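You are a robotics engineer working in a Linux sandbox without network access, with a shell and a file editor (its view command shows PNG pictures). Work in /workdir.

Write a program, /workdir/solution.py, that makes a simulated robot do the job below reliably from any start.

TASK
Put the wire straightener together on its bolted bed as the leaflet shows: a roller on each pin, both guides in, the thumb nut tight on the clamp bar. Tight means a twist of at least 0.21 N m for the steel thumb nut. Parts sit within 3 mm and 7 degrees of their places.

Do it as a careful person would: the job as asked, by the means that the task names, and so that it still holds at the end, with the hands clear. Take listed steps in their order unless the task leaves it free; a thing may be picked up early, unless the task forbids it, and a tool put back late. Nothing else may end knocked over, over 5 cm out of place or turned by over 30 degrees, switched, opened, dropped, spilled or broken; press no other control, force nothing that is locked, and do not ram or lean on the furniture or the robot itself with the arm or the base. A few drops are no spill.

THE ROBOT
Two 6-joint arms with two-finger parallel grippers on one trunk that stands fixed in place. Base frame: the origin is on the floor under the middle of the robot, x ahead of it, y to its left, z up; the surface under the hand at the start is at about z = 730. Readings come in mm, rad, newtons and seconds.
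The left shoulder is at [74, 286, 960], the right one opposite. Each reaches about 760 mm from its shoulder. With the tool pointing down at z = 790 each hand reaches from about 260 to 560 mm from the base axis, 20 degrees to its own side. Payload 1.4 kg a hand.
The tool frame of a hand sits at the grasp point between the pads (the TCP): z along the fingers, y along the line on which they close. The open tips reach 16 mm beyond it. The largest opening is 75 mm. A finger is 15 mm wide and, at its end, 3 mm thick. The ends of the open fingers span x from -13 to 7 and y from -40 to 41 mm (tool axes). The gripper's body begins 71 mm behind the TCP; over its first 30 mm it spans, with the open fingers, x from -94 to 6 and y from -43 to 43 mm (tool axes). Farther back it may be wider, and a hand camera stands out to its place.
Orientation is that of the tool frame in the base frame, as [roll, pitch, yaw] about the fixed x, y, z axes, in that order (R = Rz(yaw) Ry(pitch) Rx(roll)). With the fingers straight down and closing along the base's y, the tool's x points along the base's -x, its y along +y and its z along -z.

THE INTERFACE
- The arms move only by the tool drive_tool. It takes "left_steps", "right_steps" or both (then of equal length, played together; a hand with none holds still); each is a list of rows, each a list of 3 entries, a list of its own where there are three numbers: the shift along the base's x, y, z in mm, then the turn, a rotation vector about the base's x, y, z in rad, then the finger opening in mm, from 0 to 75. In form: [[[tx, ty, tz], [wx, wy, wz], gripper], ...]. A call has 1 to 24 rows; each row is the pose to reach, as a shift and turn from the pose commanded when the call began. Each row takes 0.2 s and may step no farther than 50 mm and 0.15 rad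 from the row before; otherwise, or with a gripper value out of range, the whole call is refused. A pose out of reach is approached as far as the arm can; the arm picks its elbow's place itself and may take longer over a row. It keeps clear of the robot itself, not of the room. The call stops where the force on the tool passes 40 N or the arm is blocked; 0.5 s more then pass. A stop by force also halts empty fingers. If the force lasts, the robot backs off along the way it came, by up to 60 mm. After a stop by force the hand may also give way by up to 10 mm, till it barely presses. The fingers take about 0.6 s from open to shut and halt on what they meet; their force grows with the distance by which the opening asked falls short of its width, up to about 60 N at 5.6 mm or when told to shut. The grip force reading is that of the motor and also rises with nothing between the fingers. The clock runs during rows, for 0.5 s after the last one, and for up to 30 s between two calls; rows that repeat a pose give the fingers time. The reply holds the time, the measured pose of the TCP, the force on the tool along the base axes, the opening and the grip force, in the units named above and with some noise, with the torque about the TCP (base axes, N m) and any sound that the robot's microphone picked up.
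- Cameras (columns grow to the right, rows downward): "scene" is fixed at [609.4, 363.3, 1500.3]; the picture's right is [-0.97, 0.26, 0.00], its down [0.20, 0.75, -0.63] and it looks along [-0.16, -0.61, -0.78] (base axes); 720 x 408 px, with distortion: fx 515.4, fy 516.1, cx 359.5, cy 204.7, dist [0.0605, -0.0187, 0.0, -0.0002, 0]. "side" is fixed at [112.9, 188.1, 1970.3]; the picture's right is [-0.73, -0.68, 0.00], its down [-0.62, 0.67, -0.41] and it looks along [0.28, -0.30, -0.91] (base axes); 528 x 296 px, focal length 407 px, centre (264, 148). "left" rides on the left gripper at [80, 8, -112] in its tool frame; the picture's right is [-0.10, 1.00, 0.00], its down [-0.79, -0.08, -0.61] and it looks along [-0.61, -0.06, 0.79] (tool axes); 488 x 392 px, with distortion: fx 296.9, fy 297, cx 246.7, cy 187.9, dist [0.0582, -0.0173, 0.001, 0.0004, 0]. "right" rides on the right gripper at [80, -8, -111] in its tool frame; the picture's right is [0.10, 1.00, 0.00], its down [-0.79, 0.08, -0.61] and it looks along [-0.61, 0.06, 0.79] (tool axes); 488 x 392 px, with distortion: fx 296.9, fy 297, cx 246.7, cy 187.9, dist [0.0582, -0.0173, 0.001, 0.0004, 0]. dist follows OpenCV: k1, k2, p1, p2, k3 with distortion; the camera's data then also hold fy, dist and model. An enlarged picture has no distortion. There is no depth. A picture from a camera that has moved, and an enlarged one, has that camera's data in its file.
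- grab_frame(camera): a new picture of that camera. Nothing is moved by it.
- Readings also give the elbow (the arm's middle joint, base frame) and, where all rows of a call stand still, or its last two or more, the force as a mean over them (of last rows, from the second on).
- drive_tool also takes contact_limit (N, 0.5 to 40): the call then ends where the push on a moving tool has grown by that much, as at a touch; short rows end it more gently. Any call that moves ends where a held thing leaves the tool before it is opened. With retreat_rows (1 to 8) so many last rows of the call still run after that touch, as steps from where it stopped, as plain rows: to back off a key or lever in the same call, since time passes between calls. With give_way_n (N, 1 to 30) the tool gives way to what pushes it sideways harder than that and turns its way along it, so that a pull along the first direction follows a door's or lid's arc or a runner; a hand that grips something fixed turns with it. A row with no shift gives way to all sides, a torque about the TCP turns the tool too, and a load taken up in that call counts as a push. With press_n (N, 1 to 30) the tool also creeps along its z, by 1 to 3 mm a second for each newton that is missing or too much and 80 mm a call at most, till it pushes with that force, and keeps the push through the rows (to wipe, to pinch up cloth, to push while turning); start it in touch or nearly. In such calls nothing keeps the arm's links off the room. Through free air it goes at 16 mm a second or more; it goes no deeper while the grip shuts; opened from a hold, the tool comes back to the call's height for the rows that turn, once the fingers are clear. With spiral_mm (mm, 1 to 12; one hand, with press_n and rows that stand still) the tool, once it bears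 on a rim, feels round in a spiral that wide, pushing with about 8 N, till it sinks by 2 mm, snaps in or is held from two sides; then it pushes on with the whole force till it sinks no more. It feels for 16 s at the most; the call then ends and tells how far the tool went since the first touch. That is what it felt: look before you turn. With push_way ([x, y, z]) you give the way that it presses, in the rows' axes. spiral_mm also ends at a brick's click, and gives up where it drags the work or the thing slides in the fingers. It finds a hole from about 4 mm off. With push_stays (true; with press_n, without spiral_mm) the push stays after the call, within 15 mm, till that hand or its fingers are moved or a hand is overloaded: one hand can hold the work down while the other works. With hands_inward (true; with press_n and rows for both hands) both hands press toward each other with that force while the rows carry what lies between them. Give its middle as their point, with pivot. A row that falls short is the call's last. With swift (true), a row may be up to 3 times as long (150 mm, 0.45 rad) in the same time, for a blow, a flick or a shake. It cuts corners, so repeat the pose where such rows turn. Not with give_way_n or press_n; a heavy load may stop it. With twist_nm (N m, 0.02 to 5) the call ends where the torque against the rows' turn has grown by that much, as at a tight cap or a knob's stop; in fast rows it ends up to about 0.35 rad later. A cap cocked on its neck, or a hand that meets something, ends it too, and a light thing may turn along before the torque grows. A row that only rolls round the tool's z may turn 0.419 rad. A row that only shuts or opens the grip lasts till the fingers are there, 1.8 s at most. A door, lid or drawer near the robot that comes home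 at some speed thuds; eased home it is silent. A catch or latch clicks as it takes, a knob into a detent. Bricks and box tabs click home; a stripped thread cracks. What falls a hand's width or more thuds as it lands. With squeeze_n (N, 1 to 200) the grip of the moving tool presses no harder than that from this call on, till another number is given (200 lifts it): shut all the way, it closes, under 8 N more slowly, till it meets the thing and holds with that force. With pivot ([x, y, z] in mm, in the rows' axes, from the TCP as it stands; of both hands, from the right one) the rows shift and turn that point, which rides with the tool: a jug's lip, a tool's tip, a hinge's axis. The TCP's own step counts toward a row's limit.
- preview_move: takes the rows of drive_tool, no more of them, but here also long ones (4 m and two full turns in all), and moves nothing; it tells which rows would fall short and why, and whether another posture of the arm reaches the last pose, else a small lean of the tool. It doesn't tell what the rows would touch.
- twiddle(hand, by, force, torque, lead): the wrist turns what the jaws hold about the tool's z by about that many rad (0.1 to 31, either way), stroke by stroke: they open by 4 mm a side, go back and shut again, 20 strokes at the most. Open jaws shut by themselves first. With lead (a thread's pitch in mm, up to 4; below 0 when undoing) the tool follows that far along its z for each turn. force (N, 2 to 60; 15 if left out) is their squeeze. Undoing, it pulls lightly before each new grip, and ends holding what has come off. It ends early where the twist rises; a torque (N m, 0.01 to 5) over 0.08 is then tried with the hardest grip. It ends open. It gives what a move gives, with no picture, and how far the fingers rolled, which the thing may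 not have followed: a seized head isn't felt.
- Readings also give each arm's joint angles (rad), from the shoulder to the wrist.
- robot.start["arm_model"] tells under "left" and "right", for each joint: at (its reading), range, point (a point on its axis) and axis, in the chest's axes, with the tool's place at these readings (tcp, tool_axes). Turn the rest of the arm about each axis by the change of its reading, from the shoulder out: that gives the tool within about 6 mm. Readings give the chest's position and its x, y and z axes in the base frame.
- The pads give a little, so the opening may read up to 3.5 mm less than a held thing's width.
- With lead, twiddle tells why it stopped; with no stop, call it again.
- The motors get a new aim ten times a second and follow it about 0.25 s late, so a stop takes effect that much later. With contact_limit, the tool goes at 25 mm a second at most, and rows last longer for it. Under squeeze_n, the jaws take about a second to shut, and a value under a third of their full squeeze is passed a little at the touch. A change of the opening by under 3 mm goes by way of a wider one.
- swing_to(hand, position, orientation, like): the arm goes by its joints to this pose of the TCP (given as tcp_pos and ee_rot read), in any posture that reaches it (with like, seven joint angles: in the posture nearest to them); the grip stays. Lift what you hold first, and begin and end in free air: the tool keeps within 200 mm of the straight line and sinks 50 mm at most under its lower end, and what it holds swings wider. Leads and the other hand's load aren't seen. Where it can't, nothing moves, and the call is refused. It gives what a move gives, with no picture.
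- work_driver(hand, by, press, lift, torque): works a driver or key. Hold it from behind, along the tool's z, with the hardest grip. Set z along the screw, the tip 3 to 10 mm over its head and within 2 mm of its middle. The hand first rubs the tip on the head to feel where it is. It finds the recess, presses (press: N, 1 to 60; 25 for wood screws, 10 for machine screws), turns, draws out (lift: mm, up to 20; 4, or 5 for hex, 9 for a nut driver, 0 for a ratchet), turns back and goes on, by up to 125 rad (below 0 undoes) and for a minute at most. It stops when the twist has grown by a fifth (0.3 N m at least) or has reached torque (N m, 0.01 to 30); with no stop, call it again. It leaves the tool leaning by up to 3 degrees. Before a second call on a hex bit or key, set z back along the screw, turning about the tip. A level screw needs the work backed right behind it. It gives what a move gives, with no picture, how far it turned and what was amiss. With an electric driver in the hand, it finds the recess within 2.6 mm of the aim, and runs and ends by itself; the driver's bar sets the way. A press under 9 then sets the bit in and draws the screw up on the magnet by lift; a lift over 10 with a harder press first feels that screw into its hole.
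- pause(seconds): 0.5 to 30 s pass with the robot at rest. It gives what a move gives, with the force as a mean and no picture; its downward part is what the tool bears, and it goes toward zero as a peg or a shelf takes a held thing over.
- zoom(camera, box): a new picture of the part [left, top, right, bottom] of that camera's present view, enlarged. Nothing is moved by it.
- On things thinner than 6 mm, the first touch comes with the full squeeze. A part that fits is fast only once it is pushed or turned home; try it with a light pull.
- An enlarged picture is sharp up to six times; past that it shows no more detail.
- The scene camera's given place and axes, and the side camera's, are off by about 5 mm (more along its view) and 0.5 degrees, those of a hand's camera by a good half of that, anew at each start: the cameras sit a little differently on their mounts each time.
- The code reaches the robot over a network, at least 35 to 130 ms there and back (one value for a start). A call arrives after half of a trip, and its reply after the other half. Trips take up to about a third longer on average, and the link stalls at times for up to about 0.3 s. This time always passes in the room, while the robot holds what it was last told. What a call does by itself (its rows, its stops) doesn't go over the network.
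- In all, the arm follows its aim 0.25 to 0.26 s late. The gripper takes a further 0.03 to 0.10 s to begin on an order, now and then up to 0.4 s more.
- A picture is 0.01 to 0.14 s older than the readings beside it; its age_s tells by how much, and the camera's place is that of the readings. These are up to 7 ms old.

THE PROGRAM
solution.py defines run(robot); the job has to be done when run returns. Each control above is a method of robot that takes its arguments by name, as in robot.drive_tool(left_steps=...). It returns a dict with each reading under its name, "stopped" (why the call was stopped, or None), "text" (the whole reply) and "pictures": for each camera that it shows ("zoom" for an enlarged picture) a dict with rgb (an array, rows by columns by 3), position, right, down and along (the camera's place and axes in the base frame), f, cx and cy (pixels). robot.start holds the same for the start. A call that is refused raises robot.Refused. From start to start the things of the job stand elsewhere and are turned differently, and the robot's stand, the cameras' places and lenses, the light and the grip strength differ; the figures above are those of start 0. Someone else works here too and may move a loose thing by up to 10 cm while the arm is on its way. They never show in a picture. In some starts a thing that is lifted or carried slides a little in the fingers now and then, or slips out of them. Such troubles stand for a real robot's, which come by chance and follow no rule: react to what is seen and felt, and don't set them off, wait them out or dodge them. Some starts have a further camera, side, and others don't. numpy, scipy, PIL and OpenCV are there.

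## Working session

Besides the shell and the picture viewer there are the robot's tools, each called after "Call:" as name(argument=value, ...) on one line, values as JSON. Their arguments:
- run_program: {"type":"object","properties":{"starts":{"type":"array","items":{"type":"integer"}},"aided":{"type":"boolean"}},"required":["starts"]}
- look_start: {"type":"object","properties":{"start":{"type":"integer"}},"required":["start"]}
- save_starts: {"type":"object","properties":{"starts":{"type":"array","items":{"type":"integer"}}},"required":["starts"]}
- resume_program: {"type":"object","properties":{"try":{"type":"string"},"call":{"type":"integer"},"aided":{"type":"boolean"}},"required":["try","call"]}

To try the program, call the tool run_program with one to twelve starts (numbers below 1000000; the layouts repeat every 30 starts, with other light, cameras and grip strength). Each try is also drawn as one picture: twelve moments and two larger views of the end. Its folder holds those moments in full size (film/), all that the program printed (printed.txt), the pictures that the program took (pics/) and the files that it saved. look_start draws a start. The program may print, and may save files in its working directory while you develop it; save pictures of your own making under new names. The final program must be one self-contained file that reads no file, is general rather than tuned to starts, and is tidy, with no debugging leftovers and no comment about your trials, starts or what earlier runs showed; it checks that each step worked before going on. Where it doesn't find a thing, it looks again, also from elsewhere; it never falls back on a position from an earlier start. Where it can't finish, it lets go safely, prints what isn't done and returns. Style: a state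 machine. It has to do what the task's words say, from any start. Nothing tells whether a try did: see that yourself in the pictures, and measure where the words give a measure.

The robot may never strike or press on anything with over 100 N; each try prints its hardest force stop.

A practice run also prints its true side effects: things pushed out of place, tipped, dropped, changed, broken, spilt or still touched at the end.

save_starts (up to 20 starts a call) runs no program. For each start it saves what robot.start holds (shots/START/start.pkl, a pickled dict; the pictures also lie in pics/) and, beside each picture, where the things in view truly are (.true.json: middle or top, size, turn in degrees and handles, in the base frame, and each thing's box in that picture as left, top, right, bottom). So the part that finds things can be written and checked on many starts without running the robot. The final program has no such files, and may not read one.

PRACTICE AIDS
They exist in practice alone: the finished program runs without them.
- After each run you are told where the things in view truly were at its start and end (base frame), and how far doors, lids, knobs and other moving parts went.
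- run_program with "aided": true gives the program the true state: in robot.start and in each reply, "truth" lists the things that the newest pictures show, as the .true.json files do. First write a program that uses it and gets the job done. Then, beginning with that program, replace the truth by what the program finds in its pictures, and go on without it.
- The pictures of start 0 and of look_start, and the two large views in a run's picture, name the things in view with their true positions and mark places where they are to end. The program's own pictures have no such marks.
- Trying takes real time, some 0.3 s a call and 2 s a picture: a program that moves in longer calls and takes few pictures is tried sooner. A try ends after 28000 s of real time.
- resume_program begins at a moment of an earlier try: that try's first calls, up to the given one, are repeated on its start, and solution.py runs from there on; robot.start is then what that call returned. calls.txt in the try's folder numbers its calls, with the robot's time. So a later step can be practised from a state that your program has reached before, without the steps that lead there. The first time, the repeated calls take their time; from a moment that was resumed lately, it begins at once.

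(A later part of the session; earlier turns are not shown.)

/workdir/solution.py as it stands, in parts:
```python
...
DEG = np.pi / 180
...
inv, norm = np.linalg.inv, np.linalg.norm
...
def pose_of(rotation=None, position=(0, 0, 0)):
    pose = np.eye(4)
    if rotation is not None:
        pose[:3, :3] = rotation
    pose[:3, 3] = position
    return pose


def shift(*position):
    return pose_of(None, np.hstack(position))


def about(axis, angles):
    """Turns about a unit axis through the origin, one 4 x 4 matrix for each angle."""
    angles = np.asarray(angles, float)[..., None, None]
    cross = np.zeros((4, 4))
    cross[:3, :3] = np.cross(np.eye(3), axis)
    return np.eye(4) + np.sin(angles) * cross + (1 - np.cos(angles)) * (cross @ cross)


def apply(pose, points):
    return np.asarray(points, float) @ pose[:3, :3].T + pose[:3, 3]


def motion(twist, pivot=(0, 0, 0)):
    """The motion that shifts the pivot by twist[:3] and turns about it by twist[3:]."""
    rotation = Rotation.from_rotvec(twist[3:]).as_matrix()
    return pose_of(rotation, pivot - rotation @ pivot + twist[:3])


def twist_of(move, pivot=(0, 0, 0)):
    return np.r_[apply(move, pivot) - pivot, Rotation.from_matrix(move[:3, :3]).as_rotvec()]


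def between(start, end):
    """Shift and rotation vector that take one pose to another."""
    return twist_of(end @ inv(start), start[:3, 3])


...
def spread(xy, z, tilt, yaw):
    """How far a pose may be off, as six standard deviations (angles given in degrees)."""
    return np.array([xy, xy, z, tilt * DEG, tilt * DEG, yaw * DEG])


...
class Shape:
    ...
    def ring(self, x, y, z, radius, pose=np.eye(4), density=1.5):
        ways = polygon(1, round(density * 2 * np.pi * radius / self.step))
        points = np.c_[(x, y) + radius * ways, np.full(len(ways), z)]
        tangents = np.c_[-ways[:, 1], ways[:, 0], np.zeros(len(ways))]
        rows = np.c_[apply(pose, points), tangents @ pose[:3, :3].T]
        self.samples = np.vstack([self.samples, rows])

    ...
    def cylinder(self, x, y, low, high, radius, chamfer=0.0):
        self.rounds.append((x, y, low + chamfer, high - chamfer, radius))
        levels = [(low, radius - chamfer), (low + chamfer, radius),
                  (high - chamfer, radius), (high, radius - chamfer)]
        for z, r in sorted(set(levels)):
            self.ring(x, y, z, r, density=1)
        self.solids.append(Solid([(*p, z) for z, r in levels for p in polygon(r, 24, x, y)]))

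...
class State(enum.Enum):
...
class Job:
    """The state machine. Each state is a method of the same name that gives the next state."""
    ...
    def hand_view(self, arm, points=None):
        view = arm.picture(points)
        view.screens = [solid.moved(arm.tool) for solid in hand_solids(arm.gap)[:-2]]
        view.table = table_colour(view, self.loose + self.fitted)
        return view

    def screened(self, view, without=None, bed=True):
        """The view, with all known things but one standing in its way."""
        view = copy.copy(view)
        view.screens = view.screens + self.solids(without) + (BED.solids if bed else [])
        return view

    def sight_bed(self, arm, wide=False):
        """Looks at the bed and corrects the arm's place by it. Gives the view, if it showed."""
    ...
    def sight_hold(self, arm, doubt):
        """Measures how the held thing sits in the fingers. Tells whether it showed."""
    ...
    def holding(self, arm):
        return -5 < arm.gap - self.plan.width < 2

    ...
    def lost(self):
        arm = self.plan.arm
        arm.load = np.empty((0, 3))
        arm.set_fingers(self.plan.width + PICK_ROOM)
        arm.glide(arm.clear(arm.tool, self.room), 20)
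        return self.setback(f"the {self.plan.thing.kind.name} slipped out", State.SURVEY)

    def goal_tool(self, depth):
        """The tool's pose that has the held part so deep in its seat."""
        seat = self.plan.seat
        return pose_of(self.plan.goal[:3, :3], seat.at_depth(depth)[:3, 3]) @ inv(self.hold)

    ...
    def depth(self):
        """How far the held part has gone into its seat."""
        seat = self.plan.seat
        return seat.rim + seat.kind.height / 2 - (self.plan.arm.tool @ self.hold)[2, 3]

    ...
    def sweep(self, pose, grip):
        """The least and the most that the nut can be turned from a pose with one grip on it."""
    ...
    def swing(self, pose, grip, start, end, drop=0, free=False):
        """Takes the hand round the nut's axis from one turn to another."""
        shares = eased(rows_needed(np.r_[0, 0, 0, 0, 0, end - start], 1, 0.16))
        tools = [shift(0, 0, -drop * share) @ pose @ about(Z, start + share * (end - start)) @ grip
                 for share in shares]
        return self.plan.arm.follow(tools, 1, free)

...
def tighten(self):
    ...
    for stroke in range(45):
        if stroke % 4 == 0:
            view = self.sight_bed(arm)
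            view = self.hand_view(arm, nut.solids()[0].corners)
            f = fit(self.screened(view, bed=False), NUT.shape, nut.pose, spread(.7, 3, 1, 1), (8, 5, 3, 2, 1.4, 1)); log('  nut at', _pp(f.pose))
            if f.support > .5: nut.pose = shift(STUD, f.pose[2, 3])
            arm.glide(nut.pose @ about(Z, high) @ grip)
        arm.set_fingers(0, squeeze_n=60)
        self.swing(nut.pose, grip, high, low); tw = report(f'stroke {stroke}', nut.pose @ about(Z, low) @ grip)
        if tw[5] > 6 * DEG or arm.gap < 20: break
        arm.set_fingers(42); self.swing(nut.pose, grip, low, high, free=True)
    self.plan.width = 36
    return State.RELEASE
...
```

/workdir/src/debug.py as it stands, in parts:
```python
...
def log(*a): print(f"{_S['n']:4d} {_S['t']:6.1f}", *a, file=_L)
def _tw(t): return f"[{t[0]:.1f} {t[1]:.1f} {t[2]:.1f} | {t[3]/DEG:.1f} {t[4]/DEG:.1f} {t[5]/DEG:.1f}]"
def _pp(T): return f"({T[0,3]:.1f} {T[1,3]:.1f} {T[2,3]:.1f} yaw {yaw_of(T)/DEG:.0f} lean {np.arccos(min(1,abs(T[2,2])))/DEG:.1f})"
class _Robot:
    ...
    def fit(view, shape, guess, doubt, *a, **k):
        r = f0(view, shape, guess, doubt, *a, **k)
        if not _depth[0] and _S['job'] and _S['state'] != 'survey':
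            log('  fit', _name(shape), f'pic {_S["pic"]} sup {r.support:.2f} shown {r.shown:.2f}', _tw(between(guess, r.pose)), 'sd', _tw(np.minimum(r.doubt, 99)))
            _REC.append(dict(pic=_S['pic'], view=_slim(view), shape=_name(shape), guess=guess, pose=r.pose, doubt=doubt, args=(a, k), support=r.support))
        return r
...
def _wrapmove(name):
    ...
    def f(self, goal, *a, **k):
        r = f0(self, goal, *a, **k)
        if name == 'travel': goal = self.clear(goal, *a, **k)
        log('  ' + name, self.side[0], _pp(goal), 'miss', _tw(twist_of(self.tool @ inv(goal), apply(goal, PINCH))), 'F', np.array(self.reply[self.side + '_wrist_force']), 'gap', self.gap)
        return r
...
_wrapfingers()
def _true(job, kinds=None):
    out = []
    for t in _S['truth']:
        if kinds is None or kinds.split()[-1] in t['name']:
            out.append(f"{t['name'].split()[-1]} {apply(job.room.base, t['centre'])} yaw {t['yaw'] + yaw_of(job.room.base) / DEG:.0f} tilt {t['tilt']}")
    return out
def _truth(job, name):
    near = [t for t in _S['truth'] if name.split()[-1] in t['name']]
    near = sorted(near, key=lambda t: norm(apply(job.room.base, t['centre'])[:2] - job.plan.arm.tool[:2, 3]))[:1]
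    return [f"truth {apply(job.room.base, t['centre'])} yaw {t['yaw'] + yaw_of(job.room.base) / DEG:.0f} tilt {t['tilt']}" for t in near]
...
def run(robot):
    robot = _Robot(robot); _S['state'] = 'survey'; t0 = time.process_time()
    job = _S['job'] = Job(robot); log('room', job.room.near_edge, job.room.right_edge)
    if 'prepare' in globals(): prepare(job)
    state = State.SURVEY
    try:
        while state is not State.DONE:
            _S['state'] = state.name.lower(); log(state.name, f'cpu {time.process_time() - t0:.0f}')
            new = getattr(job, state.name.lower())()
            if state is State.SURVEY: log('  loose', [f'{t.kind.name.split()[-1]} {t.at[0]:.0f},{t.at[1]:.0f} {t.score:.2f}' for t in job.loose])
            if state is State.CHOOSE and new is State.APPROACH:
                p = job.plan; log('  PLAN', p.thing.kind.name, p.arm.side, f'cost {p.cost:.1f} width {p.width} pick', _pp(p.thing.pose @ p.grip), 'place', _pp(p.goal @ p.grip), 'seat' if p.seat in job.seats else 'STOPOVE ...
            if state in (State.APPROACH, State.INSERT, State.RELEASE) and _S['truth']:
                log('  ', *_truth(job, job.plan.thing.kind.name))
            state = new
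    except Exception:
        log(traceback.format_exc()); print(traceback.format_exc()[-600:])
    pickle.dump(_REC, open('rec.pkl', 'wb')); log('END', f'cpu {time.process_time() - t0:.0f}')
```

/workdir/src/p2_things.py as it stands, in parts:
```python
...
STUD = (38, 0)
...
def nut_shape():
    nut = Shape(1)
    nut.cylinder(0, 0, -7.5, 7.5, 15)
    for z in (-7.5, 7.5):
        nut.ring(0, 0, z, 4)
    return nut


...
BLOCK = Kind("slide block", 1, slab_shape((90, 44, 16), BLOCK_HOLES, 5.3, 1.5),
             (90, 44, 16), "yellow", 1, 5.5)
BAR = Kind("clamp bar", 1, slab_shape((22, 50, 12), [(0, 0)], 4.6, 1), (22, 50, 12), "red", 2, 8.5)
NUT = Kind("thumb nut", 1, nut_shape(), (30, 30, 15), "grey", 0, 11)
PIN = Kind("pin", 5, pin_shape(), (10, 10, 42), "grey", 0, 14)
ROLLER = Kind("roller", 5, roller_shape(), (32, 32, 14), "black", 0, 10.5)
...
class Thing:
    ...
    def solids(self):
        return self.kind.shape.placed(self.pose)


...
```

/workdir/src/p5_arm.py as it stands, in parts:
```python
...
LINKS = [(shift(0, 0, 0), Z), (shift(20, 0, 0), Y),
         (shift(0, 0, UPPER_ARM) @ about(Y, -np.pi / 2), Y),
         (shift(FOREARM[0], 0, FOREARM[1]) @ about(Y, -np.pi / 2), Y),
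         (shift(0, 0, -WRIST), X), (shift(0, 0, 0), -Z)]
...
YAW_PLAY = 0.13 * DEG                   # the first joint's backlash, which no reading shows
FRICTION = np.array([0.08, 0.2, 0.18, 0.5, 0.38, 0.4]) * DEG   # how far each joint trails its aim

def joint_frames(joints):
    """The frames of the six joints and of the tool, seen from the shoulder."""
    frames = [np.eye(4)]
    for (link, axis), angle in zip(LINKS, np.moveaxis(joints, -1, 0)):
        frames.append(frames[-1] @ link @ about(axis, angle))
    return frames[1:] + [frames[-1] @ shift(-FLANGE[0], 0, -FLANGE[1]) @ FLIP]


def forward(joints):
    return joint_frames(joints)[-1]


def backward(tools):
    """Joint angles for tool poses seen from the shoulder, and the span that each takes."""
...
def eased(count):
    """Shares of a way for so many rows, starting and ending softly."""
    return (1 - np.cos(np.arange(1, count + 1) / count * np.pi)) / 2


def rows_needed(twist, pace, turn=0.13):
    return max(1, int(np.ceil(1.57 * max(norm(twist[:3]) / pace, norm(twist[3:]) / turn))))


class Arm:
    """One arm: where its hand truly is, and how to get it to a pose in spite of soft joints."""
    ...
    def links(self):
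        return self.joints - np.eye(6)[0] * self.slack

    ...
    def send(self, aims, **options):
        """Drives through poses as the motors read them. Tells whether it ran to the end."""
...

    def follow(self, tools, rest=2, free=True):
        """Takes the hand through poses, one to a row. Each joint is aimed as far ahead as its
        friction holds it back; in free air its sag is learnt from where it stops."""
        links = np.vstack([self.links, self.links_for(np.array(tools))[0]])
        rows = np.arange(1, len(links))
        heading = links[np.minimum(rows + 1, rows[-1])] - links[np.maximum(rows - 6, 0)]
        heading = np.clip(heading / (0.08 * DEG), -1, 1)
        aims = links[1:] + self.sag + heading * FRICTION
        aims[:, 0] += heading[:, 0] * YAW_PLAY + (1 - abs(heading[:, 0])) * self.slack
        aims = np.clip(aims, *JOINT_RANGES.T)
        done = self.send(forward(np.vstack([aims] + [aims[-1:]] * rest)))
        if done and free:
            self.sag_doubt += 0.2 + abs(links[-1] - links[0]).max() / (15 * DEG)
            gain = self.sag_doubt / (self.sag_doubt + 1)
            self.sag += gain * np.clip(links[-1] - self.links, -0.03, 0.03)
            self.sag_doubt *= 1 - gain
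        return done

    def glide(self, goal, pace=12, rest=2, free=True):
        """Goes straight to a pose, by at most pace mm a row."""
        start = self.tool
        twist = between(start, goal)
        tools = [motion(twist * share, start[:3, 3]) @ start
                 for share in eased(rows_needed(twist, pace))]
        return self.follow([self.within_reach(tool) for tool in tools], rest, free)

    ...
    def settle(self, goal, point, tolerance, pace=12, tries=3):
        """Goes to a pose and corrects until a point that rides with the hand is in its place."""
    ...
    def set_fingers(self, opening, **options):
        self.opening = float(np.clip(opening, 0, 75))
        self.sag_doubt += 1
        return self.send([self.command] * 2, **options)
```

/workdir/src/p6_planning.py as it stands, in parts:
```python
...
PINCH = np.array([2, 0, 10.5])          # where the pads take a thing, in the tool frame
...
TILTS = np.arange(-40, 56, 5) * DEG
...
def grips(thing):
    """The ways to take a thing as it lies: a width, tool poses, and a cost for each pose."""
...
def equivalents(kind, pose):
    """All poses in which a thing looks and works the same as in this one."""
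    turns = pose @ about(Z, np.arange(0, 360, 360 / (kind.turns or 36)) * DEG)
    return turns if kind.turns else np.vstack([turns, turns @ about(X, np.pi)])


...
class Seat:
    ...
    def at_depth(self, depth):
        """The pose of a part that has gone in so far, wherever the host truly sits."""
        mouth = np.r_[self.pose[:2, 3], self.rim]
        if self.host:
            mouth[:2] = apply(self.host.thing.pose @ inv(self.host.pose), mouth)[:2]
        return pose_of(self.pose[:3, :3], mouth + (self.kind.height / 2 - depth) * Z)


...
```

```bash
cd /workdir/src; python3 - <<'E'
import re
s=open('p2_things.py').read()
s=s.replace('''    nut.cylinder(0, 0, -7.5, 7.5, 15)
    for z in (-7.5, 7.5):
        nut.ring(0, 0, z, 4)
''','''    nut.cylinder(0, 0, -2.5, 7.5, 14.65)
    nut.cylinder(0, 0, -7.5, -2.5, 7.7)
    for z in (-7.5, 7.5):
        nut.ring(0, 0, z, 4.25)
''').replace('(30, 30, 15), "grey", 0, 11)','(30, 30, 15), "grey", 0, 10)')
open('p2_things.py','w').write(s)
s=open('p6_planning.py').read()
s=s.replace('''    return turns if kind.turns else np.vstack([turns, turns @ about(X, np.pi)])''','''    return np.vstack([turns, turns @ about(X, np.pi)]) if kind in (PIN, ROLLER) else turns''')
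open('p6_planning.py','w').write(s)
s=open('p5_arm.py').read()
s=s.replace('''FRICTION = np.array''','''STIFFNESS = np.array([80, 80, 80, 10, 10, 10]) * 1000.0         # N mm for each rad
FRICTION = np.array''')
s=s.replace('''    def follow(self, tools, rest=2, free=True):''','''    def give(self, force, point):
        """How far the joints give when the hand pushes with a force at a point."""
        frames = self.shoulder @ np.array(joint_frames(self.links)[:6])
        axes = np.array([frame[:3, :3] @ axis for frame, (_, axis) in zip(frames, LINKS)])
        return np.asarray(force) @ np.cross(axes, point - frames[:, :3, 3]).T / STIFFNESS

    def follow(self, tools, rest=2, free=True, push=0.0):''')
s=s.replace("aims = links[1:] + self.sag + heading * FRICTION","aims = links[1:] + self.sag + heading * FRICTION + push")
open('p5_arm.py','w').write(s)
s=open('debug.py').read()
s=s.replace('''def _true(job''','''_DRIVES = []
def _wrapsend():
    f0 = Arm.send
    def f(self, aims, **k):
        q0 = self.joints; r = f0(self, aims, **k)
        _DRIVES.append(dict(n=_S['n'], side=self.side, q0=q0, cmd=backward(self.command)[0], q=self.joints, F=self.reply[self.side + '_wrist_force'], M=self.reply[self.side + '_moment'], opts=k, load=len(self.load), done=r))
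        return r
    Arm.send = f
_wrapsend()
def _true(job''')
s=s.replace("pickle.dump(_REC, open('rec.pkl', 'wb'));","pickle.dump(_REC, open('rec.pkl', 'wb')); pickle.dump(_DRIVES, open('drives.pkl', 'wb'));")
open('debug.py','w').write(s)
E
cat > /tmp/exp.py <<'E'
START = int(os.getcwd().split('start')[-1])
MODE = {0: ('block', 'S'), 17: ('block', 'T'), 1: ('block', 'T'), 2: ('guide', 'S'), 3: ('guide', 'T'), 11: ('guide', 'T'), 4: ('nut', 'P'), 5: ('nut', 'S'), 12: ('pin', 'S')}[START]
OFFS = [(0, 0), (1.5, 0), (0, 1.5), (-1.5, 0), (0, -1.5), (2, 2), (-2, -2), (2, -2), (-2, 2), (0, 0)]
def prepare(job):
    job.seats = {'block': job.seats[:1], 'guide': job.seats[-2:-1], 'nut': job.seats[2:3], 'pin': job.seats[5:6]}[MODE[0]]
def spiral(self, n=8):
    arm = self.plan.arm; t = _S['t']
    arm.send([arm.command] * 2, press_n=n, spiral_mm=4, push_way=[0, 0, -1])
    log('  SPIRAL', f"{_S['t'] - t:.1f}s", [l for l in _S['text'].split('\n') if not l.startswith(('left', 'right', 'chest', 'time', 'truth'))], arm.reply[arm.side + '_wrist_force'])
    self.depth()
    before = arm.tool; arm.send([arm.command] * 2); log('  held', _tw(between(before, arm.tool)), arm.reply[arm.side + '_wrist_force'])
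    arm.command = forward(arm.joints + arm.sag); arm.sag_doubt += 9
def path(arm, keys, pace=2.5):
    tools = []; pushes = []; last, lp = arm.tool, np.zeros(6)
    for goal, push in keys:
        tw = between(last, goal); n = max(2, int(max(norm(tw[:3]) / pace, norm(tw[3:]) / 0.05)) + 1)
        for i in range(1, n + 1):
            tools.append(motion(tw * i / n, last[:3, 3]) @ last); pushes.append(lp + (push - lp) * i / n)
        last, lp = goal, push
    pushes = np.array(pushes); 
    arm.follow(tools + [tools[-1]] * 2, 0, False, np.vstack([pushes, pushes[-1], pushes[-1]]))
def insert(self):
    arm, seat = self.plan.arm, self.plan.seat; kind = seat.kind
    if seat not in self.seats: return _insert(self)
    for off in OFFS if kind is not NUT else [(0, 0)]:
        G = lambda d: shift(off, 0) @ self.goal_tool(d)
        log('TRIAL', MODE, off)
        arm.glide(self.goal_tool(-7), 8); arm.glide(self.goal_tool(-7), 8)
        self.sight_bed(arm)
        if not self.holding(arm): return self.lost()
        self.sight_hold(arm, np.r_[1, 0.5, 1, np.array([1, 3, 3]) * DEG])
        mouth = seat.at_depth(kind.height / 2)[:3, 3]; mouth[2] = seat.rim
        if MODE[1] in 'SP':
            arm.settle(G(-4.5), mouth, 1.5, 4, 2); arm.settle(G(-2), mouth, 1.2, 4, 1)
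            if MODE[1] == 'S':
                spiral(self)
                if kind is BLOCK and 3 < self.depth() < 9.5: spiral(self)
            else:
                path(arm, [(G(2), arm.give(-3 * Z, mouth))]); self.depth()
        else:
            back = arm.tool[:3, 0] * (1, 1, 0); back /= norm(back)
            if kind is BLOCK:
                u = Y * np.sign(back[1]); v = -X
                corner = mouth + 45 * u + 22 * v + (*off, 0); lean = np.cross(Z, u) * 10 * DEG
                def K(a, b, z, t): return shift(a * u + b * v - z * Z) @ motion(np.r_[0, 0, 0, lean * t], corner) @ G(0)
                arm.settle(K(-2.5, -2.5, -3, 1), corner, 1.5, 4, 2)
                no = np.zeros(6)
                path(arm, [(K(-2.5, -2.5, 3.5, 1), no), (K(-2.5, 0, 3.5, 1), arm.give(1.5 * v, corner))]); self.depth()
                path(arm, [(K(-2.5, 0, 12, 1), arm.give(1 * v, corner))]); self.depth()
                path(arm, [(K(0.7, 0, 12, 1), arm.give(2 * u, corner))]); self.depth()
                path(arm, [(K(0.7, 0, 10.5, 0), arm.give(2 * u - 2 * Z, corner))]); self.depth()
            else:
                axes = [s * a for a in (X, Y) for s in (1, -1)]
                u = max(axes, key=lambda a: a @ back); v = np.cross(Z, u)
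                half = np.array([8, 5, 0]); corner = mouth + (u + v) * half + (*off, 0)
                lean = np.cross(Z, u + v) * 10 * DEG
                def K(a, z, t): return shift(a * (u + v) - z * Z) @ motion(np.r_[0, 0, 0, lean * t], corner) @ G(0)
                arm.settle(K(-2.5, -4, 1), corner, 1.5, 4, 2); arm.settle(K(-2.5, -2, 1), corner, 1.2, 4, 1)
                path(arm, [(K(-2.5, 2, 1), arm.give(-1.5 * Z, corner))]); self.depth()
                path(arm, [(K(0.3, 3, 1), arm.give(1.5 * (u + v) - 1.5 * Z, corner))]); self.depth()
                path(arm, [(K(0.3, 4, 0), arm.give(1.5 * (u + v) - 2 * Z, corner))]); self.depth()
                path(arm, [(K(0, 8, 0), arm.give(-2 * Z, corner))]); self.depth()
        log('RESULT', MODE, off, f'{self.depth():.1f}', *_truth(self, kind.name))
    return State.TIGHTEN if kind is NUT else State.RELEASE
_insert = Job.insert; Job.insert = insert
def tighten(self):
    arm = self.plan.arm
    def report(tag, aim):
        tw = twist_of(arm.tool @ inv(aim), apply(aim, PINCH))
        log('  NUT', tag, _tw(tw), 'F', np.array(arm.reply[arm.side + '_wrist_force']), 'M', arm.reply[arm.side + '_moment'], 'gap', arm.gap, *_truth(self, 'nut'))
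        return tw
    def turn(pose, grip, a, b, press, lead=1.25):
        shares = eased(rows_needed(np.r_[0, 0, 0, 0, 0, b - a], 1, 0.19))
        tools = [shift(0, 0, lead * share * (b - a) / 2 / np.pi) @ pose @ about(Z, a + share * (b - a)) @ grip for share in shares]
        arm.follow(tools, 1, False, arm.give(-press * Z, pose[:3, 3]))
    pose = pose_of(self.plan.goal[:3, :3], self.plan.seat.at_depth(self.depth())[:3, 3]); grip = inv(self.hold)
    low, high = self.sweep(pose, grip); log('  sweep', low / DEG, high / DEG)
    turn(pose, grip, 0, low, 4); report('first', pose @ about(Z, low) @ grip); self.depth()
    before = arm.tool; arm.follow([arm.tool] * 3, 2, False, arm.give(3 * Z, pose[:3, 3])); log('  pull', _tw(between(before, arm.tool)), *_truth(self, 'nut'))
    arm.glide(before, free=False); self.depth()
    height = (arm.tool @ self.hold)[2, 3]
    arm.set_fingers(40); arm.load = np.empty((0, 3))
    nut = Thing(NUT, shift(STUD, height)); width, tools, _ = next(grips(nut)); best = None
    toward = np.arctan2(*(np.array(STUD) - arm.shoulder[:2, 3])[::-1])
    for tool in tools[:len(TILTS)]:
        g = about(Z, toward) @ inv(nut.pose) @ tool; a, b = self.sweep(nut.pose, g)
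        if best is None or b - a > best[2] - best[1] + 12 * DEG: best = g, a, b
    grip, low, high = best; log('  sweep', low / DEG, high / DEG, _pp(grip))
    arm.glide(shift(0, 0, 16) @ arm.tool); arm.glide(shift(0, 0, 16) @ nut.pose @ about(Z, high) @ grip); self.sight_bed(arm); arm.glide(nut.pose @ about(Z, high) @ grip)
    for stroke in range(14):
        if stroke % 3 == 0:
            view = self.hand_view(arm, np.vstack([s.corners for s in nut.solids()]) + 3 * Z)
            f = fit(self.screened(view, bed=False), NUT.shape, nut.pose, spread(1.5, 2, 3, 1), (8, 5, 3, 2, 1.4, 1)); log('  nut at', _pp(f.pose))
            if f.support > .5: nut.pose = shift(STUD, f.pose[2, 3])
            arm.glide(nut.pose @ about(Z, high) @ grip)
        arm.set_fingers(0, squeeze_n=60)
        if arm.gap < 20: break
        turn(nut.pose, grip, high, low, 3); tw = report(f'stroke {stroke}', nut.pose @ about(Z, low) @ grip)
        arm.set_fingers(40); self.swing(nut.pose, grip, low, high, free=True)
    self.plan.width = 36
    return State.RELEASE
Job.tighten = tighten
E
cat p[0-9]*.py debug.py /tmp/exp.py > ../solution.py; python3 -c "import ast;ast.parse(open('../solution.py').read())"
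```

```text
(no output)
```

Call:
run_program(starts=[0,17,1,2,3,11,4,5,12], aided=true)

```text
start 0: the program ran to its end; ended at 410 s after 136 calls; force stops 0; side effects: none; picture: runs/016_start0/film.png
truly, at the start (base frame, mm): slide block middle [392.0, -102.0, 738.0], turned -67.0 degrees; axle pin middle [362.0, -192.0, 763.0], turned -91.0 degrees; grooved roller middle [326.0, 96.0, 737.0], turned -173.0 degrees; axle pin middle [400.0, -193.0, 763.0], turned -91.0 degrees; grooved roller middle [299.0, -147.0, 737.0], turned 178.0 degrees; axle pin middle [438.0, -193.0, 763.0], turned -91.0 degrees; grooved roller middle [429.0, -295.0, 737.0], turned 151.0 degrees; axle pin middle [476.0, -194.0, 763.0], turned -91.0 degrees; grooved roller middle [316.0, -381.0, 737.0], turned -77.0 degrees; axle pin middle [514.0, -195.0, 763.0], turned -91.0 degrees; grooved roller middle [450.0, -358.0, 737.0], turned -98.0 degrees; wire guide middle [249.0, -284.0, 748.0], turned 70.0 degrees; wire guide middle [595.0, 54.0, 748.0], turned -50.0 degrees; clamp bar middle [593.0, -180.0, 736.0], turned -46.0 degrees; steel thumb nut middle [603.0, -267.0, 737.0], turned 159.0 degrees; pin rack middle [438.0, -193.0, 743.0], turned -91.0 degrees
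truly, at the end (base frame, mm): slide block middle [517.0, -14.0, 760.0], turned -80.0 degrees; axle pin middle [362.0, -192.0, 763.0], turned -91.0 degrees; grooved roller middle [326.0, 96.0, 737.0], turned -173.0 degrees; axle pin middle [400.0, -193.0, 763.0], turned -91.0 degrees; grooved roller middle [299.0, -147.0, 737.0], turned 178.0 degrees; axle pin middle [438.0, -193.0, 763.0], turned -91.0 degrees; grooved roller middle [429.0, -295.0, 737.0], turned 151.0 degrees; axle pin middle [476.0, -194.0, 763.0], turned -91.0 degrees; grooved roller middle [316.0, -381.0, 737.0], turned -77.0 degrees; axle pin middle [514.0, -195.0, 763.0], turned -91.0 degrees; grooved roller middle [450.0, -358.0, 737.0], turned -98.0 degrees; wire guide middle [249.0, -284.0, 748.0], turned 70.0 degrees; wire guide middle [595.0, 54.0, 748.0], turned -50.0 degrees; clamp bar middle [593.0, -180.0, 736.0], turned -46.0 degrees; steel thumb nut middle [603.0, -267.0, 737.0], turned 159.0 degrees; copper reel middle [390.0, 295.0, 740.0], turned -90.0 degrees
Setback: the slide block does not sit right

start 17: the program ran to its end; ended at 194 s after 139 calls; force stops 0; side effects: none; picture: runs/016_start17/film.png
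truly, at the start (base frame, mm): slide block middle [334.0, 85.0, 738.0], turned -49.0 degrees; axle pin middle [362.0, -217.0, 763.0], turned -111.0 degrees; grooved roller middle [286.0, -200.0, 737.0], turned 5.0 degrees; axle pin middle [397.0, -231.0, 763.0], turned -111.0 degrees; grooved roller middle [615.0, -171.0, 737.0], turned -59.0 degrees; axle pin middle [433.0, -244.0, 763.0], turned -111.0 degrees; grooved roller middle [672.0, -317.0, 737.0], turned -105.0 degrees; axle pin middle [468.0, -258.0, 763.0], turned -111.0 degrees; grooved roller middle [240.0, -320.0, 737.0], turned 34.0 degrees; axle pin middle [504.0, -272.0, 763.0], turned -111.0 degrees; grooved roller middle [479.0, -429.0, 737.0], turned -82.0 degrees; wire guide middle [363.0, -70.0, 748.0], turned -88.0 degrees; wire guide middle [400.0, -47.0, 748.0], turned 125.0 degrees; clamp bar middle [339.0, -411.0, 736.0], turned 112.0 degrees; steel thumb nut middle [320.0, -110.0, 737.0], turned 19.0 degrees; pin rack middle [433.0, -244.0, 743.0], turned -111.0 degrees
truly, at the end (base frame, mm): slide block middle [522.0, -72.0, 752.0], turned -90.0 degrees; axle pin middle [362.0, -217.0, 763.0], turned -111.0 degrees; grooved roller middle [286.0, -200.0, 737.0], turned 5.0 degrees; axle pin middle [397.0, -231.0, 763.0], turned -111.0 degrees; grooved roller middle [615.0, -171.0, 737.0], turned -59.0 degrees; axle pin middle [433.0, -244.0, 763.0], turned -111.0 degrees; grooved roller middle [672.0, -317.0, 737.0], turned -105.0 degrees; axle pin middle [468.0, -258.0, 763.0], turned -111.0 degrees; grooved roller middle [240.0, -320.0, 737.0], turned 34.0 degrees; axle pin middle [504.0, -272.0, 763.0], turned -111.0 degrees; grooved roller middle [479.0, -429.0, 737.0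], turned -82.0 degrees; wire guide middle [363.0, -70.0, 748.0], turned -88.0 degrees; wire guide middle [400.0, -47.0, 748.0], turned 125.0 degrees; clamp bar middle [339.0, -411.0, 736.0], turned 112.0 degrees; steel thumb nut middle [320.0, -110.0, 737.0], turned 19.0 degrees; brown reel box right front ear middle [325.0, 363.0, 731.0], turned to -0.0 degrees (shut 90.0, open 0.0)
truly, parts that move: brown reel box right front ear turns from 90 (shut) to 0 (open) degrees: -0 at the start, -0 to -0 on the way, -0 at the end
Setback: the slide block does not sit right

start 1: the program ran to its end; ended at 73 s after 51 calls; force stops 0; side effects: none; picture: runs/016_start1/film.png
truly, at the start (base frame, mm): slide block middle [475.0, 188.0, 738.0], turned -25.0 degrees; axle pin middle [321.0, -178.0, 763.0], turned -94.0 degrees; grooved roller middle [332.0, -396.0, 737.0], turned -77.0 degrees; axle pin middle [359.0, -181.0, 763.0], turned -94.0 degrees; grooved roller middle [225.0, -59.0, 737.0], turned 154.0 degrees; axle pin middle [397.0, -184.0, 763.0], turned -94.0 degrees; grooved roller middle [580.0, -390.0, 737.0], turned 23.0 degrees; axle pin middle [434.0, -186.0, 763.0], turned -94.0 degrees; grooved roller middle [452.0, -342.0, 737.0], turned 112.0 degrees; axle pin middle [472.0, -189.0, 763.0], turned -94.0 degrees; grooved roller middle [354.0, -258.0, 737.0], turned 135.0 degrees; wire guide middle [545.0, -327.0, 748.0], turned 50.0 degrees; wire guide middle [351.0, 116.0, 748.0], turned -140.0 degrees; clamp bar middle [572.0, -20.0, 736.0], turned 113.0 degrees; steel thumb nut middle [556.0, -193.0, 737.0], turned 117.0 degrees; pin rack middle [397.0, -184.0, 743.0], turned -94.0 degrees
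truly, at the end (base frame, mm): slide block middle [428.0, 214.0, 738.0], turned -22.0 degrees; axle pin middle [321.0, -178.0, 763.0], turned -94.0 degrees; grooved roller middle [332.0, -396.0, 737.0], turned -77.0 degrees; axle pin middle [359.0, -181.0, 763.0], turned -94.0 degrees; grooved roller middle [225.0, -59.0, 737.0], turned 154.0 degrees; axle pin middle [397.0, -184.0, 763.0], turned -94.0 degrees; grooved roller middle [580.0, -390.0, 737.0], turned 23.0 degrees; axle pin middle [434.0, -186.0, 763.0], turned -94.0 degrees; grooved roller middle [452.0, -342.0, 737.0], turned 112.0 degrees; axle pin middle [472.0, -189.0, 763.0], turned -94.0 degrees; grooved roller middle [354.0, -258.0, 737.0], turned 135.0 degrees; wire guide middle [545.0, -327.0, 748.0], turned 50.0 degrees; wire guide middle [351.0, 116.0, 748.0], turned -140.0 degrees; clamp bar middle [572.0, -20.0, 736.0], turned 113.0 degrees; steel thumb nut middle [556.0, -193.0, 737.0], turned 117.0 degrees; brown reel box right front ear middle [275.0, 413.0, 731.0], turned to -0.0 degrees (shut 90.0, open 0.0)
truly, parts that move: brown reel box right front ear turns from 90 (shut) to 0 (open) degrees: -0 at the start, -0 to -0 on the way, -0 at the end
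Setback: no slide block is in sight and in reach
Setback: the slide block has moved
Setback: no slide block is in sight and in reach
Setback: no slide block is in sight and in reach

start 2: the program ran to its end; ended at 321 s after 122 calls; force stops 0; side effects: none; picture: runs/016_start2/film.png
truly, at the start (base frame, mm): slide block middle [325.0, -9.0, 738.0], turned -78.0 degrees; axle pin middle [388.0, -186.0, 763.0], turned -90.0 degrees; grooved roller middle [307.0, -199.0, 737.0], turned 133.0 degrees; axle pin middle [426.0, -186.0, 763.0], turned -90.0 degrees; grooved roller middle [398.0, -336.0, 737.0], turned -20.0 degrees; axle pin middle [464.0, -186.0, 763.0], turned -90.0 degrees; grooved roller middle [441.0, -255.0, 737.0], turned -21.0 degrees; axle pin middle [502.0, -186.0, 763.0], turned -90.0 degrees; grooved roller middle [347.0, -273.0, 737.0], turned -13.0 degrees; axle pin middle [540.0, -186.0, 763.0], turned -90.0 degrees; grooved roller middle [557.0, -298.0, 737.0], turned -91.0 degrees; wire guide middle [277.0, -263.0, 748.0], turned -95.0 degrees; wire guide middle [462.0, -331.0, 748.0], turned -43.0 degrees; clamp bar middle [466.0, -390.0, 736.0], turned 137.0 degrees; steel thumb nut middle [394.0, -84.0, 737.0], turned 53.0 degrees; pin rack middle [464.0, -186.0, 743.0], turned -90.0 degrees
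truly, at the end (base frame, mm): slide block middle [325.0, -9.0, 738.0], turned -78.0 degrees; axle pin middle [388.0, -186.0, 763.0], turned -90.0 degrees; grooved roller middle [307.0, -199.0, 737.0], turned 133.0 degrees; axle pin middle [426.0, -186.0, 763.0], turned -90.0 degrees; grooved roller middle [398.0, -336.0, 737.0], turned -20.0 degrees; axle pin middle [464.0, -186.0, 763.0], turned -90.0 degrees; grooved roller middle [441.0, -255.0, 737.0], turned -21.0 degrees; axle pin middle [502.0, -186.0, 763.0], turned -90.0 degrees; grooved roller middle [347.0, -273.0, 737.0], turned -13.0 degrees; axle pin middle [540.0, -186.0, 763.0], turned -90.0 degrees; grooved roller middle [557.0, -298.0, 737.0], turned -91.0 degrees; wire guide middle [277.0, -263.0, 748.0], turned -95.0 degrees; wire guide middle [499.0, -119.0, 758.0], turned -91.0 degrees; clamp bar middle [466.0, -390.0, 736.0], turned 137.0 degrees; steel thumb nut middle [394.0, -84.0, 737.0], turned 53.0 degrees; copper reel middle [390.0, 295.0, 740.0], turned -90.0 degrees

start 3: the program ran to its end; ended at 190 s after 139 calls; force stops 0; side effects: none; picture: runs/016_start3/film.png
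truly, at the start (base frame, mm): slide block middle [490.0, 196.0, 738.0], turned 35.0 degrees; axle pin middle [401.0, -220.0, 763.0], turned -93.0 degrees; grooved roller middle [431.0, 57.0, 737.0], turned -86.0 degrees; axle pin middle [439.0, -222.0, 763.0], turned -93.0 degrees; grooved roller middle [425.0, -154.0, 737.0], turned -127.0 degrees; axle pin middle [476.0, -224.0, 763.0], turned -93.0 degrees; grooved roller middle [532.0, -350.0, 737.0], turned 98.0 degrees; axle pin middle [514.0, -226.0, 763.0], turned -93.0 degrees; grooved roller middle [306.0, -259.0, 737.0], turned 4.0 degrees; axle pin middle [552.0, -228.0, 763.0], turned -93.0 degrees; grooved roller middle [403.0, -7.0, 737.0], turned -56.0 degrees; wire guide middle [600.0, -278.0, 748.0], turned -119.0 degrees; wire guide middle [326.0, 8.0, 748.0], turned 48.0 degrees; clamp bar middle [235.0, -166.0, 736.0], turned 4.0 degrees; steel thumb nut middle [267.0, -74.0, 737.0], turned 90.0 degrees; pin rack middle [476.0, -224.0, 743.0], turned -93.0 degrees
truly, at the end (base frame, mm): slide block middle [490.0, 196.0, 738.0], turned 35.0 degrees; axle pin middle [401.0, -220.0, 763.0], turned -93.0 degrees; grooved roller middle [431.0, 57.0, 737.0], turned -86.0 degrees; axle pin middle [439.0, -222.0, 763.0], turned -93.0 degrees; grooved roller middle [425.0, -154.0, 737.0], turned -127.0 degrees; axle pin middle [476.0, -224.0, 763.0], turned -93.0 degrees; grooved roller middle [532.0, -350.0, 737.0], turned 98.0 degrees; axle pin middle [514.0, -226.0, 763.0], turned -93.0 degrees; grooved roller middle [306.0, -259.0, 737.0], turned 4.0 degrees; axle pin middle [552.0, -228.0, 763.0], turned -93.0 degrees; grooved roller middle [403.0, -7.0, 737.0], turned -56.0 degrees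; wire guide middle [556.0, -104.0, 745.0], turned -53.0 degrees; wire guide middle [326.0, 8.0, 748.0], turned 48.0 degrees; clamp bar middle [235.0, -166.0, 736.0], turned 4.0 degrees; steel thumb nut middle [267.0, -74.0, 737.0], turned 90.0 degrees; copper reel middle [390.0, 295.0, 740.0], turned -90.0 degrees
Setback: the guide does not sit right

start 11: the program ran to its end; ended at 194 s after 140 calls; force stops 0; side effects: none; picture: runs/016_start11/film.png
truly, at the start (base frame, mm): slide block middle [339.0, 132.0, 738.0], turned -46.0 degrees; axle pin middle [330.0, -245.0, 763.0], turned -71.0 degrees; grooved roller middle [588.0, -102.0, 737.0], turned 91.0 degrees; axle pin middle [366.0, -233.0, 763.0], turned -71.0 degrees; grooved roller middle [549.0, -225.0, 737.0], turned 159.0 degrees; axle pin middle [402.0, -221.0, 763.0], turned -71.0 degrees; grooved roller middle [460.0, -382.0, 737.0], turned 148.0 degrees; axle pin middle [438.0, -209.0, 763.0], turned -71.0 degrees; grooved roller middle [497.0, -324.0, 737.0], turned 174.0 degrees; axle pin middle [474.0, -196.0, 763.0], turned -71.0 degrees; grooved roller middle [331.0, 1.0, 737.0], turned 174.0 degrees; wire guide middle [300.0, -335.0, 748.0], turned -165.0 degrees; wire guide middle [401.0, -340.0, 748.0], turned 78.0 degrees; clamp bar middle [320.0, -421.0, 736.0], turned -12.0 degrees; steel thumb nut middle [354.0, -359.0, 737.0], turned 18.0 degrees; pin rack middle [402.0, -221.0, 743.0], turned -71.0 degrees
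truly, at the end (base frame, mm): slide block middle [339.0, 132.0, 738.0], turned -46.0 degrees; axle pin middle [330.0, -245.0, 763.0], turned -71.0 degrees; grooved roller middle [588.0, -102.0, 737.0], turned 91.0 degrees; axle pin middle [366.0, -233.0, 763.0], turned -71.0 degrees; grooved roller middle [549.0, -225.0, 737.0], turned 159.0 degrees; axle pin middle [402.0, -221.0, 763.0], turned -71.0 degrees; grooved roller middle [460.0, -382.0, 737.0], turned 148.0 degrees; axle pin middle [438.0, -209.0, 763.0], turned -71.0 degrees; grooved roller middle [497.0, -324.0, 737.0], turned 174.0 degrees; axle pin middle [474.0, -196.0, 763.0], turned -71.0 degrees; grooved roller middle [331.0, 1.0, 737.0], turned 174.0 degrees; wire guide middle [300.0, -335.0, 748.0], turned -165.0 degrees; wire guide middle [479.0, -120.0, 758.0], turned 88.0 degrees; clamp bar middle [320.0, -421.0, 736.0], turned -12.0 degrees; steel thumb nut middle [354.0, -359.0, 737.0], turned 18.0 degrees; copper reel middle [340.0, 295.0, 740.0], turned -90.0 degrees

start 4: the program ran to its end; ended at 113 s after 68 calls; force stops 0; side effects: none; picture: runs/016_start4/film.png
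truly, at the start (base frame, mm): slide block middle [407.0, 108.0, 738.0], turned 15.0 degrees; axle pin middle [403.0, -234.0, 763.0], turned -90.0 degrees; grooved roller middle [342.0, -182.0, 737.0], turned 84.0 degrees; axle pin middle [441.0, -234.0, 763.0], turned -90.0 degrees; grooved roller middle [361.0, -322.0, 737.0], turned -6.0 degrees; axle pin middle [479.0, -234.0, 763.0], turned -90.0 degrees; grooved roller middle [320.0, -460.0, 737.0], turned 103.0 degrees; axle pin middle [517.0, -234.0, 763.0], turned -90.0 degrees; grooved roller middle [505.0, -435.0, 737.0], turned 124.0 degrees; axle pin middle [555.0, -235.0, 763.0], turned -90.0 degrees; grooved roller middle [542.0, -324.0, 737.0], turned -121.0 degrees; wire guide middle [531.0, 133.0, 748.0], turned -103.0 degrees; wire guide middle [368.0, -380.0, 748.0], turned 149.0 degrees; clamp bar middle [344.0, -33.0, 736.0], turned -95.0 degrees; steel thumb nut middle [621.0, -323.0, 737.0], turned 172.0 degrees; pin rack middle [479.0, -234.0, 743.0], turned -90.0 degrees
truly, at the end (base frame, mm): slide block middle [407.0, 108.0, 738.0], turned 15.0 degrees; axle pin middle [403.0, -234.0, 763.0], turned -91.0 degrees; grooved roller middle [342.0, -182.0, 737.0], turned 84.0 degrees; axle pin middle [441.0, -234.0, 763.0], turned -90.0 degrees; grooved roller middle [361.0, -322.0, 737.0], turned -6.0 degrees; axle pin middle [479.0, -234.0, 763.0], turned -90.0 degrees; grooved roller middle [320.0, -460.0, 737.0], turned 103.0 degrees; axle pin middle [517.0, -234.0, 763.0], turned -90.0 degrees; grooved roller middle [505.0, -435.0, 737.0], turned 124.0 degrees; axle pin middle [555.0, -235.0, 763.0], turned -90.0 degrees; grooved roller middle [542.0, -324.0, 737.0], turned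 -121.0 degrees; wire guide middle [531.0, 133.0, 748.0], turned -103.0 degrees; wire guide middle [368.0, -380.0, 748.0], turned 149.0 degrees; clamp bar middle [344.0, -33.0, 736.0], turned -95.0 degrees; steel thumb nut middle [526.0, -197.0, 746.0], turned -101.0 degrees; brown reel box inner wall middle [268.0, 480.0, 731.0], turned to -0.0 degrees (shut 90.0, open 0.0)
truly, parts that move: brown reel box inner wall turns from 90 (shut) to 0 (open) degrees: -0 at the start, -0 to -0 on the way, -0 at the end
Setback: the thumb nut has moved
Setback: the thumb nut does not sit right

start 5: the program ran to its end; ended at 286 s after 134 calls; force stops 0; side effects: none; picture: runs/016_start5/film.png
truly, at the start (base frame, mm): slide block middle [510.0, 170.0, 738.0], turned -74.0 degrees; axle pin middle [429.0, -280.0, 763.0], turned -56.0 degrees; grooved roller middle [346.0, -279.0, 737.0], turned 42.0 degrees; axle pin middle [461.0, -259.0, 763.0], turned -56.0 degrees; grooved roller middle [648.0, -247.0, 737.0], turned -171.0 degrees; axle pin middle [492.0, -238.0, 763.0], turned -56.0 degrees; grooved roller middle [433.0, -75.0, 737.0], turned -127.0 degrees; axle pin middle [524.0, -217.0, 763.0], turned -56.0 degrees; grooved roller middle [643.0, -325.0, 737.0], turned -32.0 degrees; axle pin middle [555.0, -196.0, 763.0], turned -56.0 degrees; grooved roller middle [426.0, -401.0, 737.0], turned -54.0 degrees; wire guide middle [292.0, -322.0, 748.0], turned 59.0 degrees; wire guide middle [499.0, -19.0, 748.0], turned -1.0 degrees; clamp bar middle [755.0, -255.0, 736.0], turned 100.0 degrees; steel thumb nut middle [318.0, -219.0, 737.0], turned 138.0 degrees; pin rack middle [492.0, -238.0, 743.0], turned -56.0 degrees
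truly, at the end (base frame, mm): slide block middle [510.0, 170.0, 738.0], turned -74.0 degrees; axle pin middle [429.0, -280.0, 763.0], turned -56.0 degrees; grooved roller middle [346.0, -279.0, 737.0], turned 42.0 degrees; axle pin middle [461.0, -259.0, 763.0], turned -56.0 degrees; grooved roller middle [648.0, -247.0, 737.0], turned -171.0 degrees; axle pin middle [492.0, -238.0, 763.0], turned -56.0 degrees; grooved roller middle [433.0, -75.0, 737.0], turned -127.0 degrees; axle pin middle [524.0, -217.0, 763.0], turned -56.0 degrees; grooved roller middle [643.0, -325.0, 737.0], turned -32.0 degrees; axle pin middle [555.0, -196.0, 763.0], turned -56.0 degrees; grooved roller middle [426.0, -401.0, 737.0], turned -54.0 degrees; wire guide middle [292.0, -322.0, 748.0], turned 59.0 degrees; wire guide middle [499.0, -19.0, 748.0], turned -1.0 degrees; clamp bar middle [755.0, -255.0, 736.0], turned 100.0 degrees; steel thumb nut middle [608.0, -20.0, 778.0], turned 67.0 degrees; copper reel middle [440.0, 295.0, 740.0], turned -90.0 degrees

start 12: the program ran to its end; ended at 313 s after 122 calls; force stops 0; side effects: none; picture: runs/016_start12/film.png
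truly, at the start (base frame, mm): slide block middle [375.0, 178.0, 738.0], turned 58.0 degrees; axle pin middle [396.0, -214.0, 763.0], turned -78.0 degrees; grooved roller middle [493.0, -343.0, 737.0], turned -82.0 degrees; axle pin middle [433.0, -206.0, 763.0], turned -78.0 degrees; grooved roller middle [426.0, -308.0, 737.0], turned -90.0 degrees; axle pin middle [470.0, -198.0, 763.0], turned -78.0 degrees; grooved roller middle [373.0, 35.0, 737.0], turned 16.0 degrees; axle pin middle [507.0, -190.0, 763.0], turned -78.0 degrees; grooved roller middle [306.0, -336.0, 737.0], turned -134.0 degrees; axle pin middle [544.0, -182.0, 763.0], turned -78.0 degrees; grooved roller middle [618.0, -132.0, 737.0], turned -92.0 degrees; wire guide middle [400.0, -55.0, 748.0], turned 37.0 degrees; wire guide middle [258.0, 64.0, 748.0], turned -44.0 degrees; clamp bar middle [378.0, -401.0, 736.0], turned 133.0 degrees; steel thumb nut middle [598.0, -320.0, 737.0], turned 83.0 degrees; pin rack middle [470.0, -198.0, 743.0], turned -78.0 degrees
truly, at the end (base frame, mm): slide block middle [375.0, 178.0, 738.0], turned 58.0 degrees; axle pin middle [396.0, -214.0, 763.0], turned -78.0 degrees; grooved roller middle [493.0, -343.0, 737.0], turned -82.0 degrees; axle pin middle [433.0, -206.0, 763.0], turned -78.0 degrees; grooved roller middle [426.0, -308.0, 737.0], turned -90.0 degrees; axle pin middle [484.0, -20.0, 761.0], turned -50.0 degrees; grooved roller middle [373.0, 35.0, 737.0], turned 16.0 degrees; axle pin middle [507.0, -190.0, 763.0], turned -78.0 degrees; grooved roller middle [306.0, -336.0, 737.0], turned -134.0 degrees; axle pin middle [544.0, -182.0, 763.0], turned -78.0 degrees; grooved roller middle [618.0, -132.0, 737.0], turned -92.0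 degrees; wire guide middle [400.0, -55.0, 748.0], turned 37.0 degrees; wire guide middle [258.0, 64.0, 748.0], turned -44.0 degrees; clamp bar middle [378.0, -401.0, 736.0], turned 133.0 degrees; steel thumb nut middle [598.0, -320.0, 737.0], turned 83.0 degrees; copper reel middle [390.0, 295.0, 740.0], turned -90.0 degrees
Setback: the pin does not sit right
```

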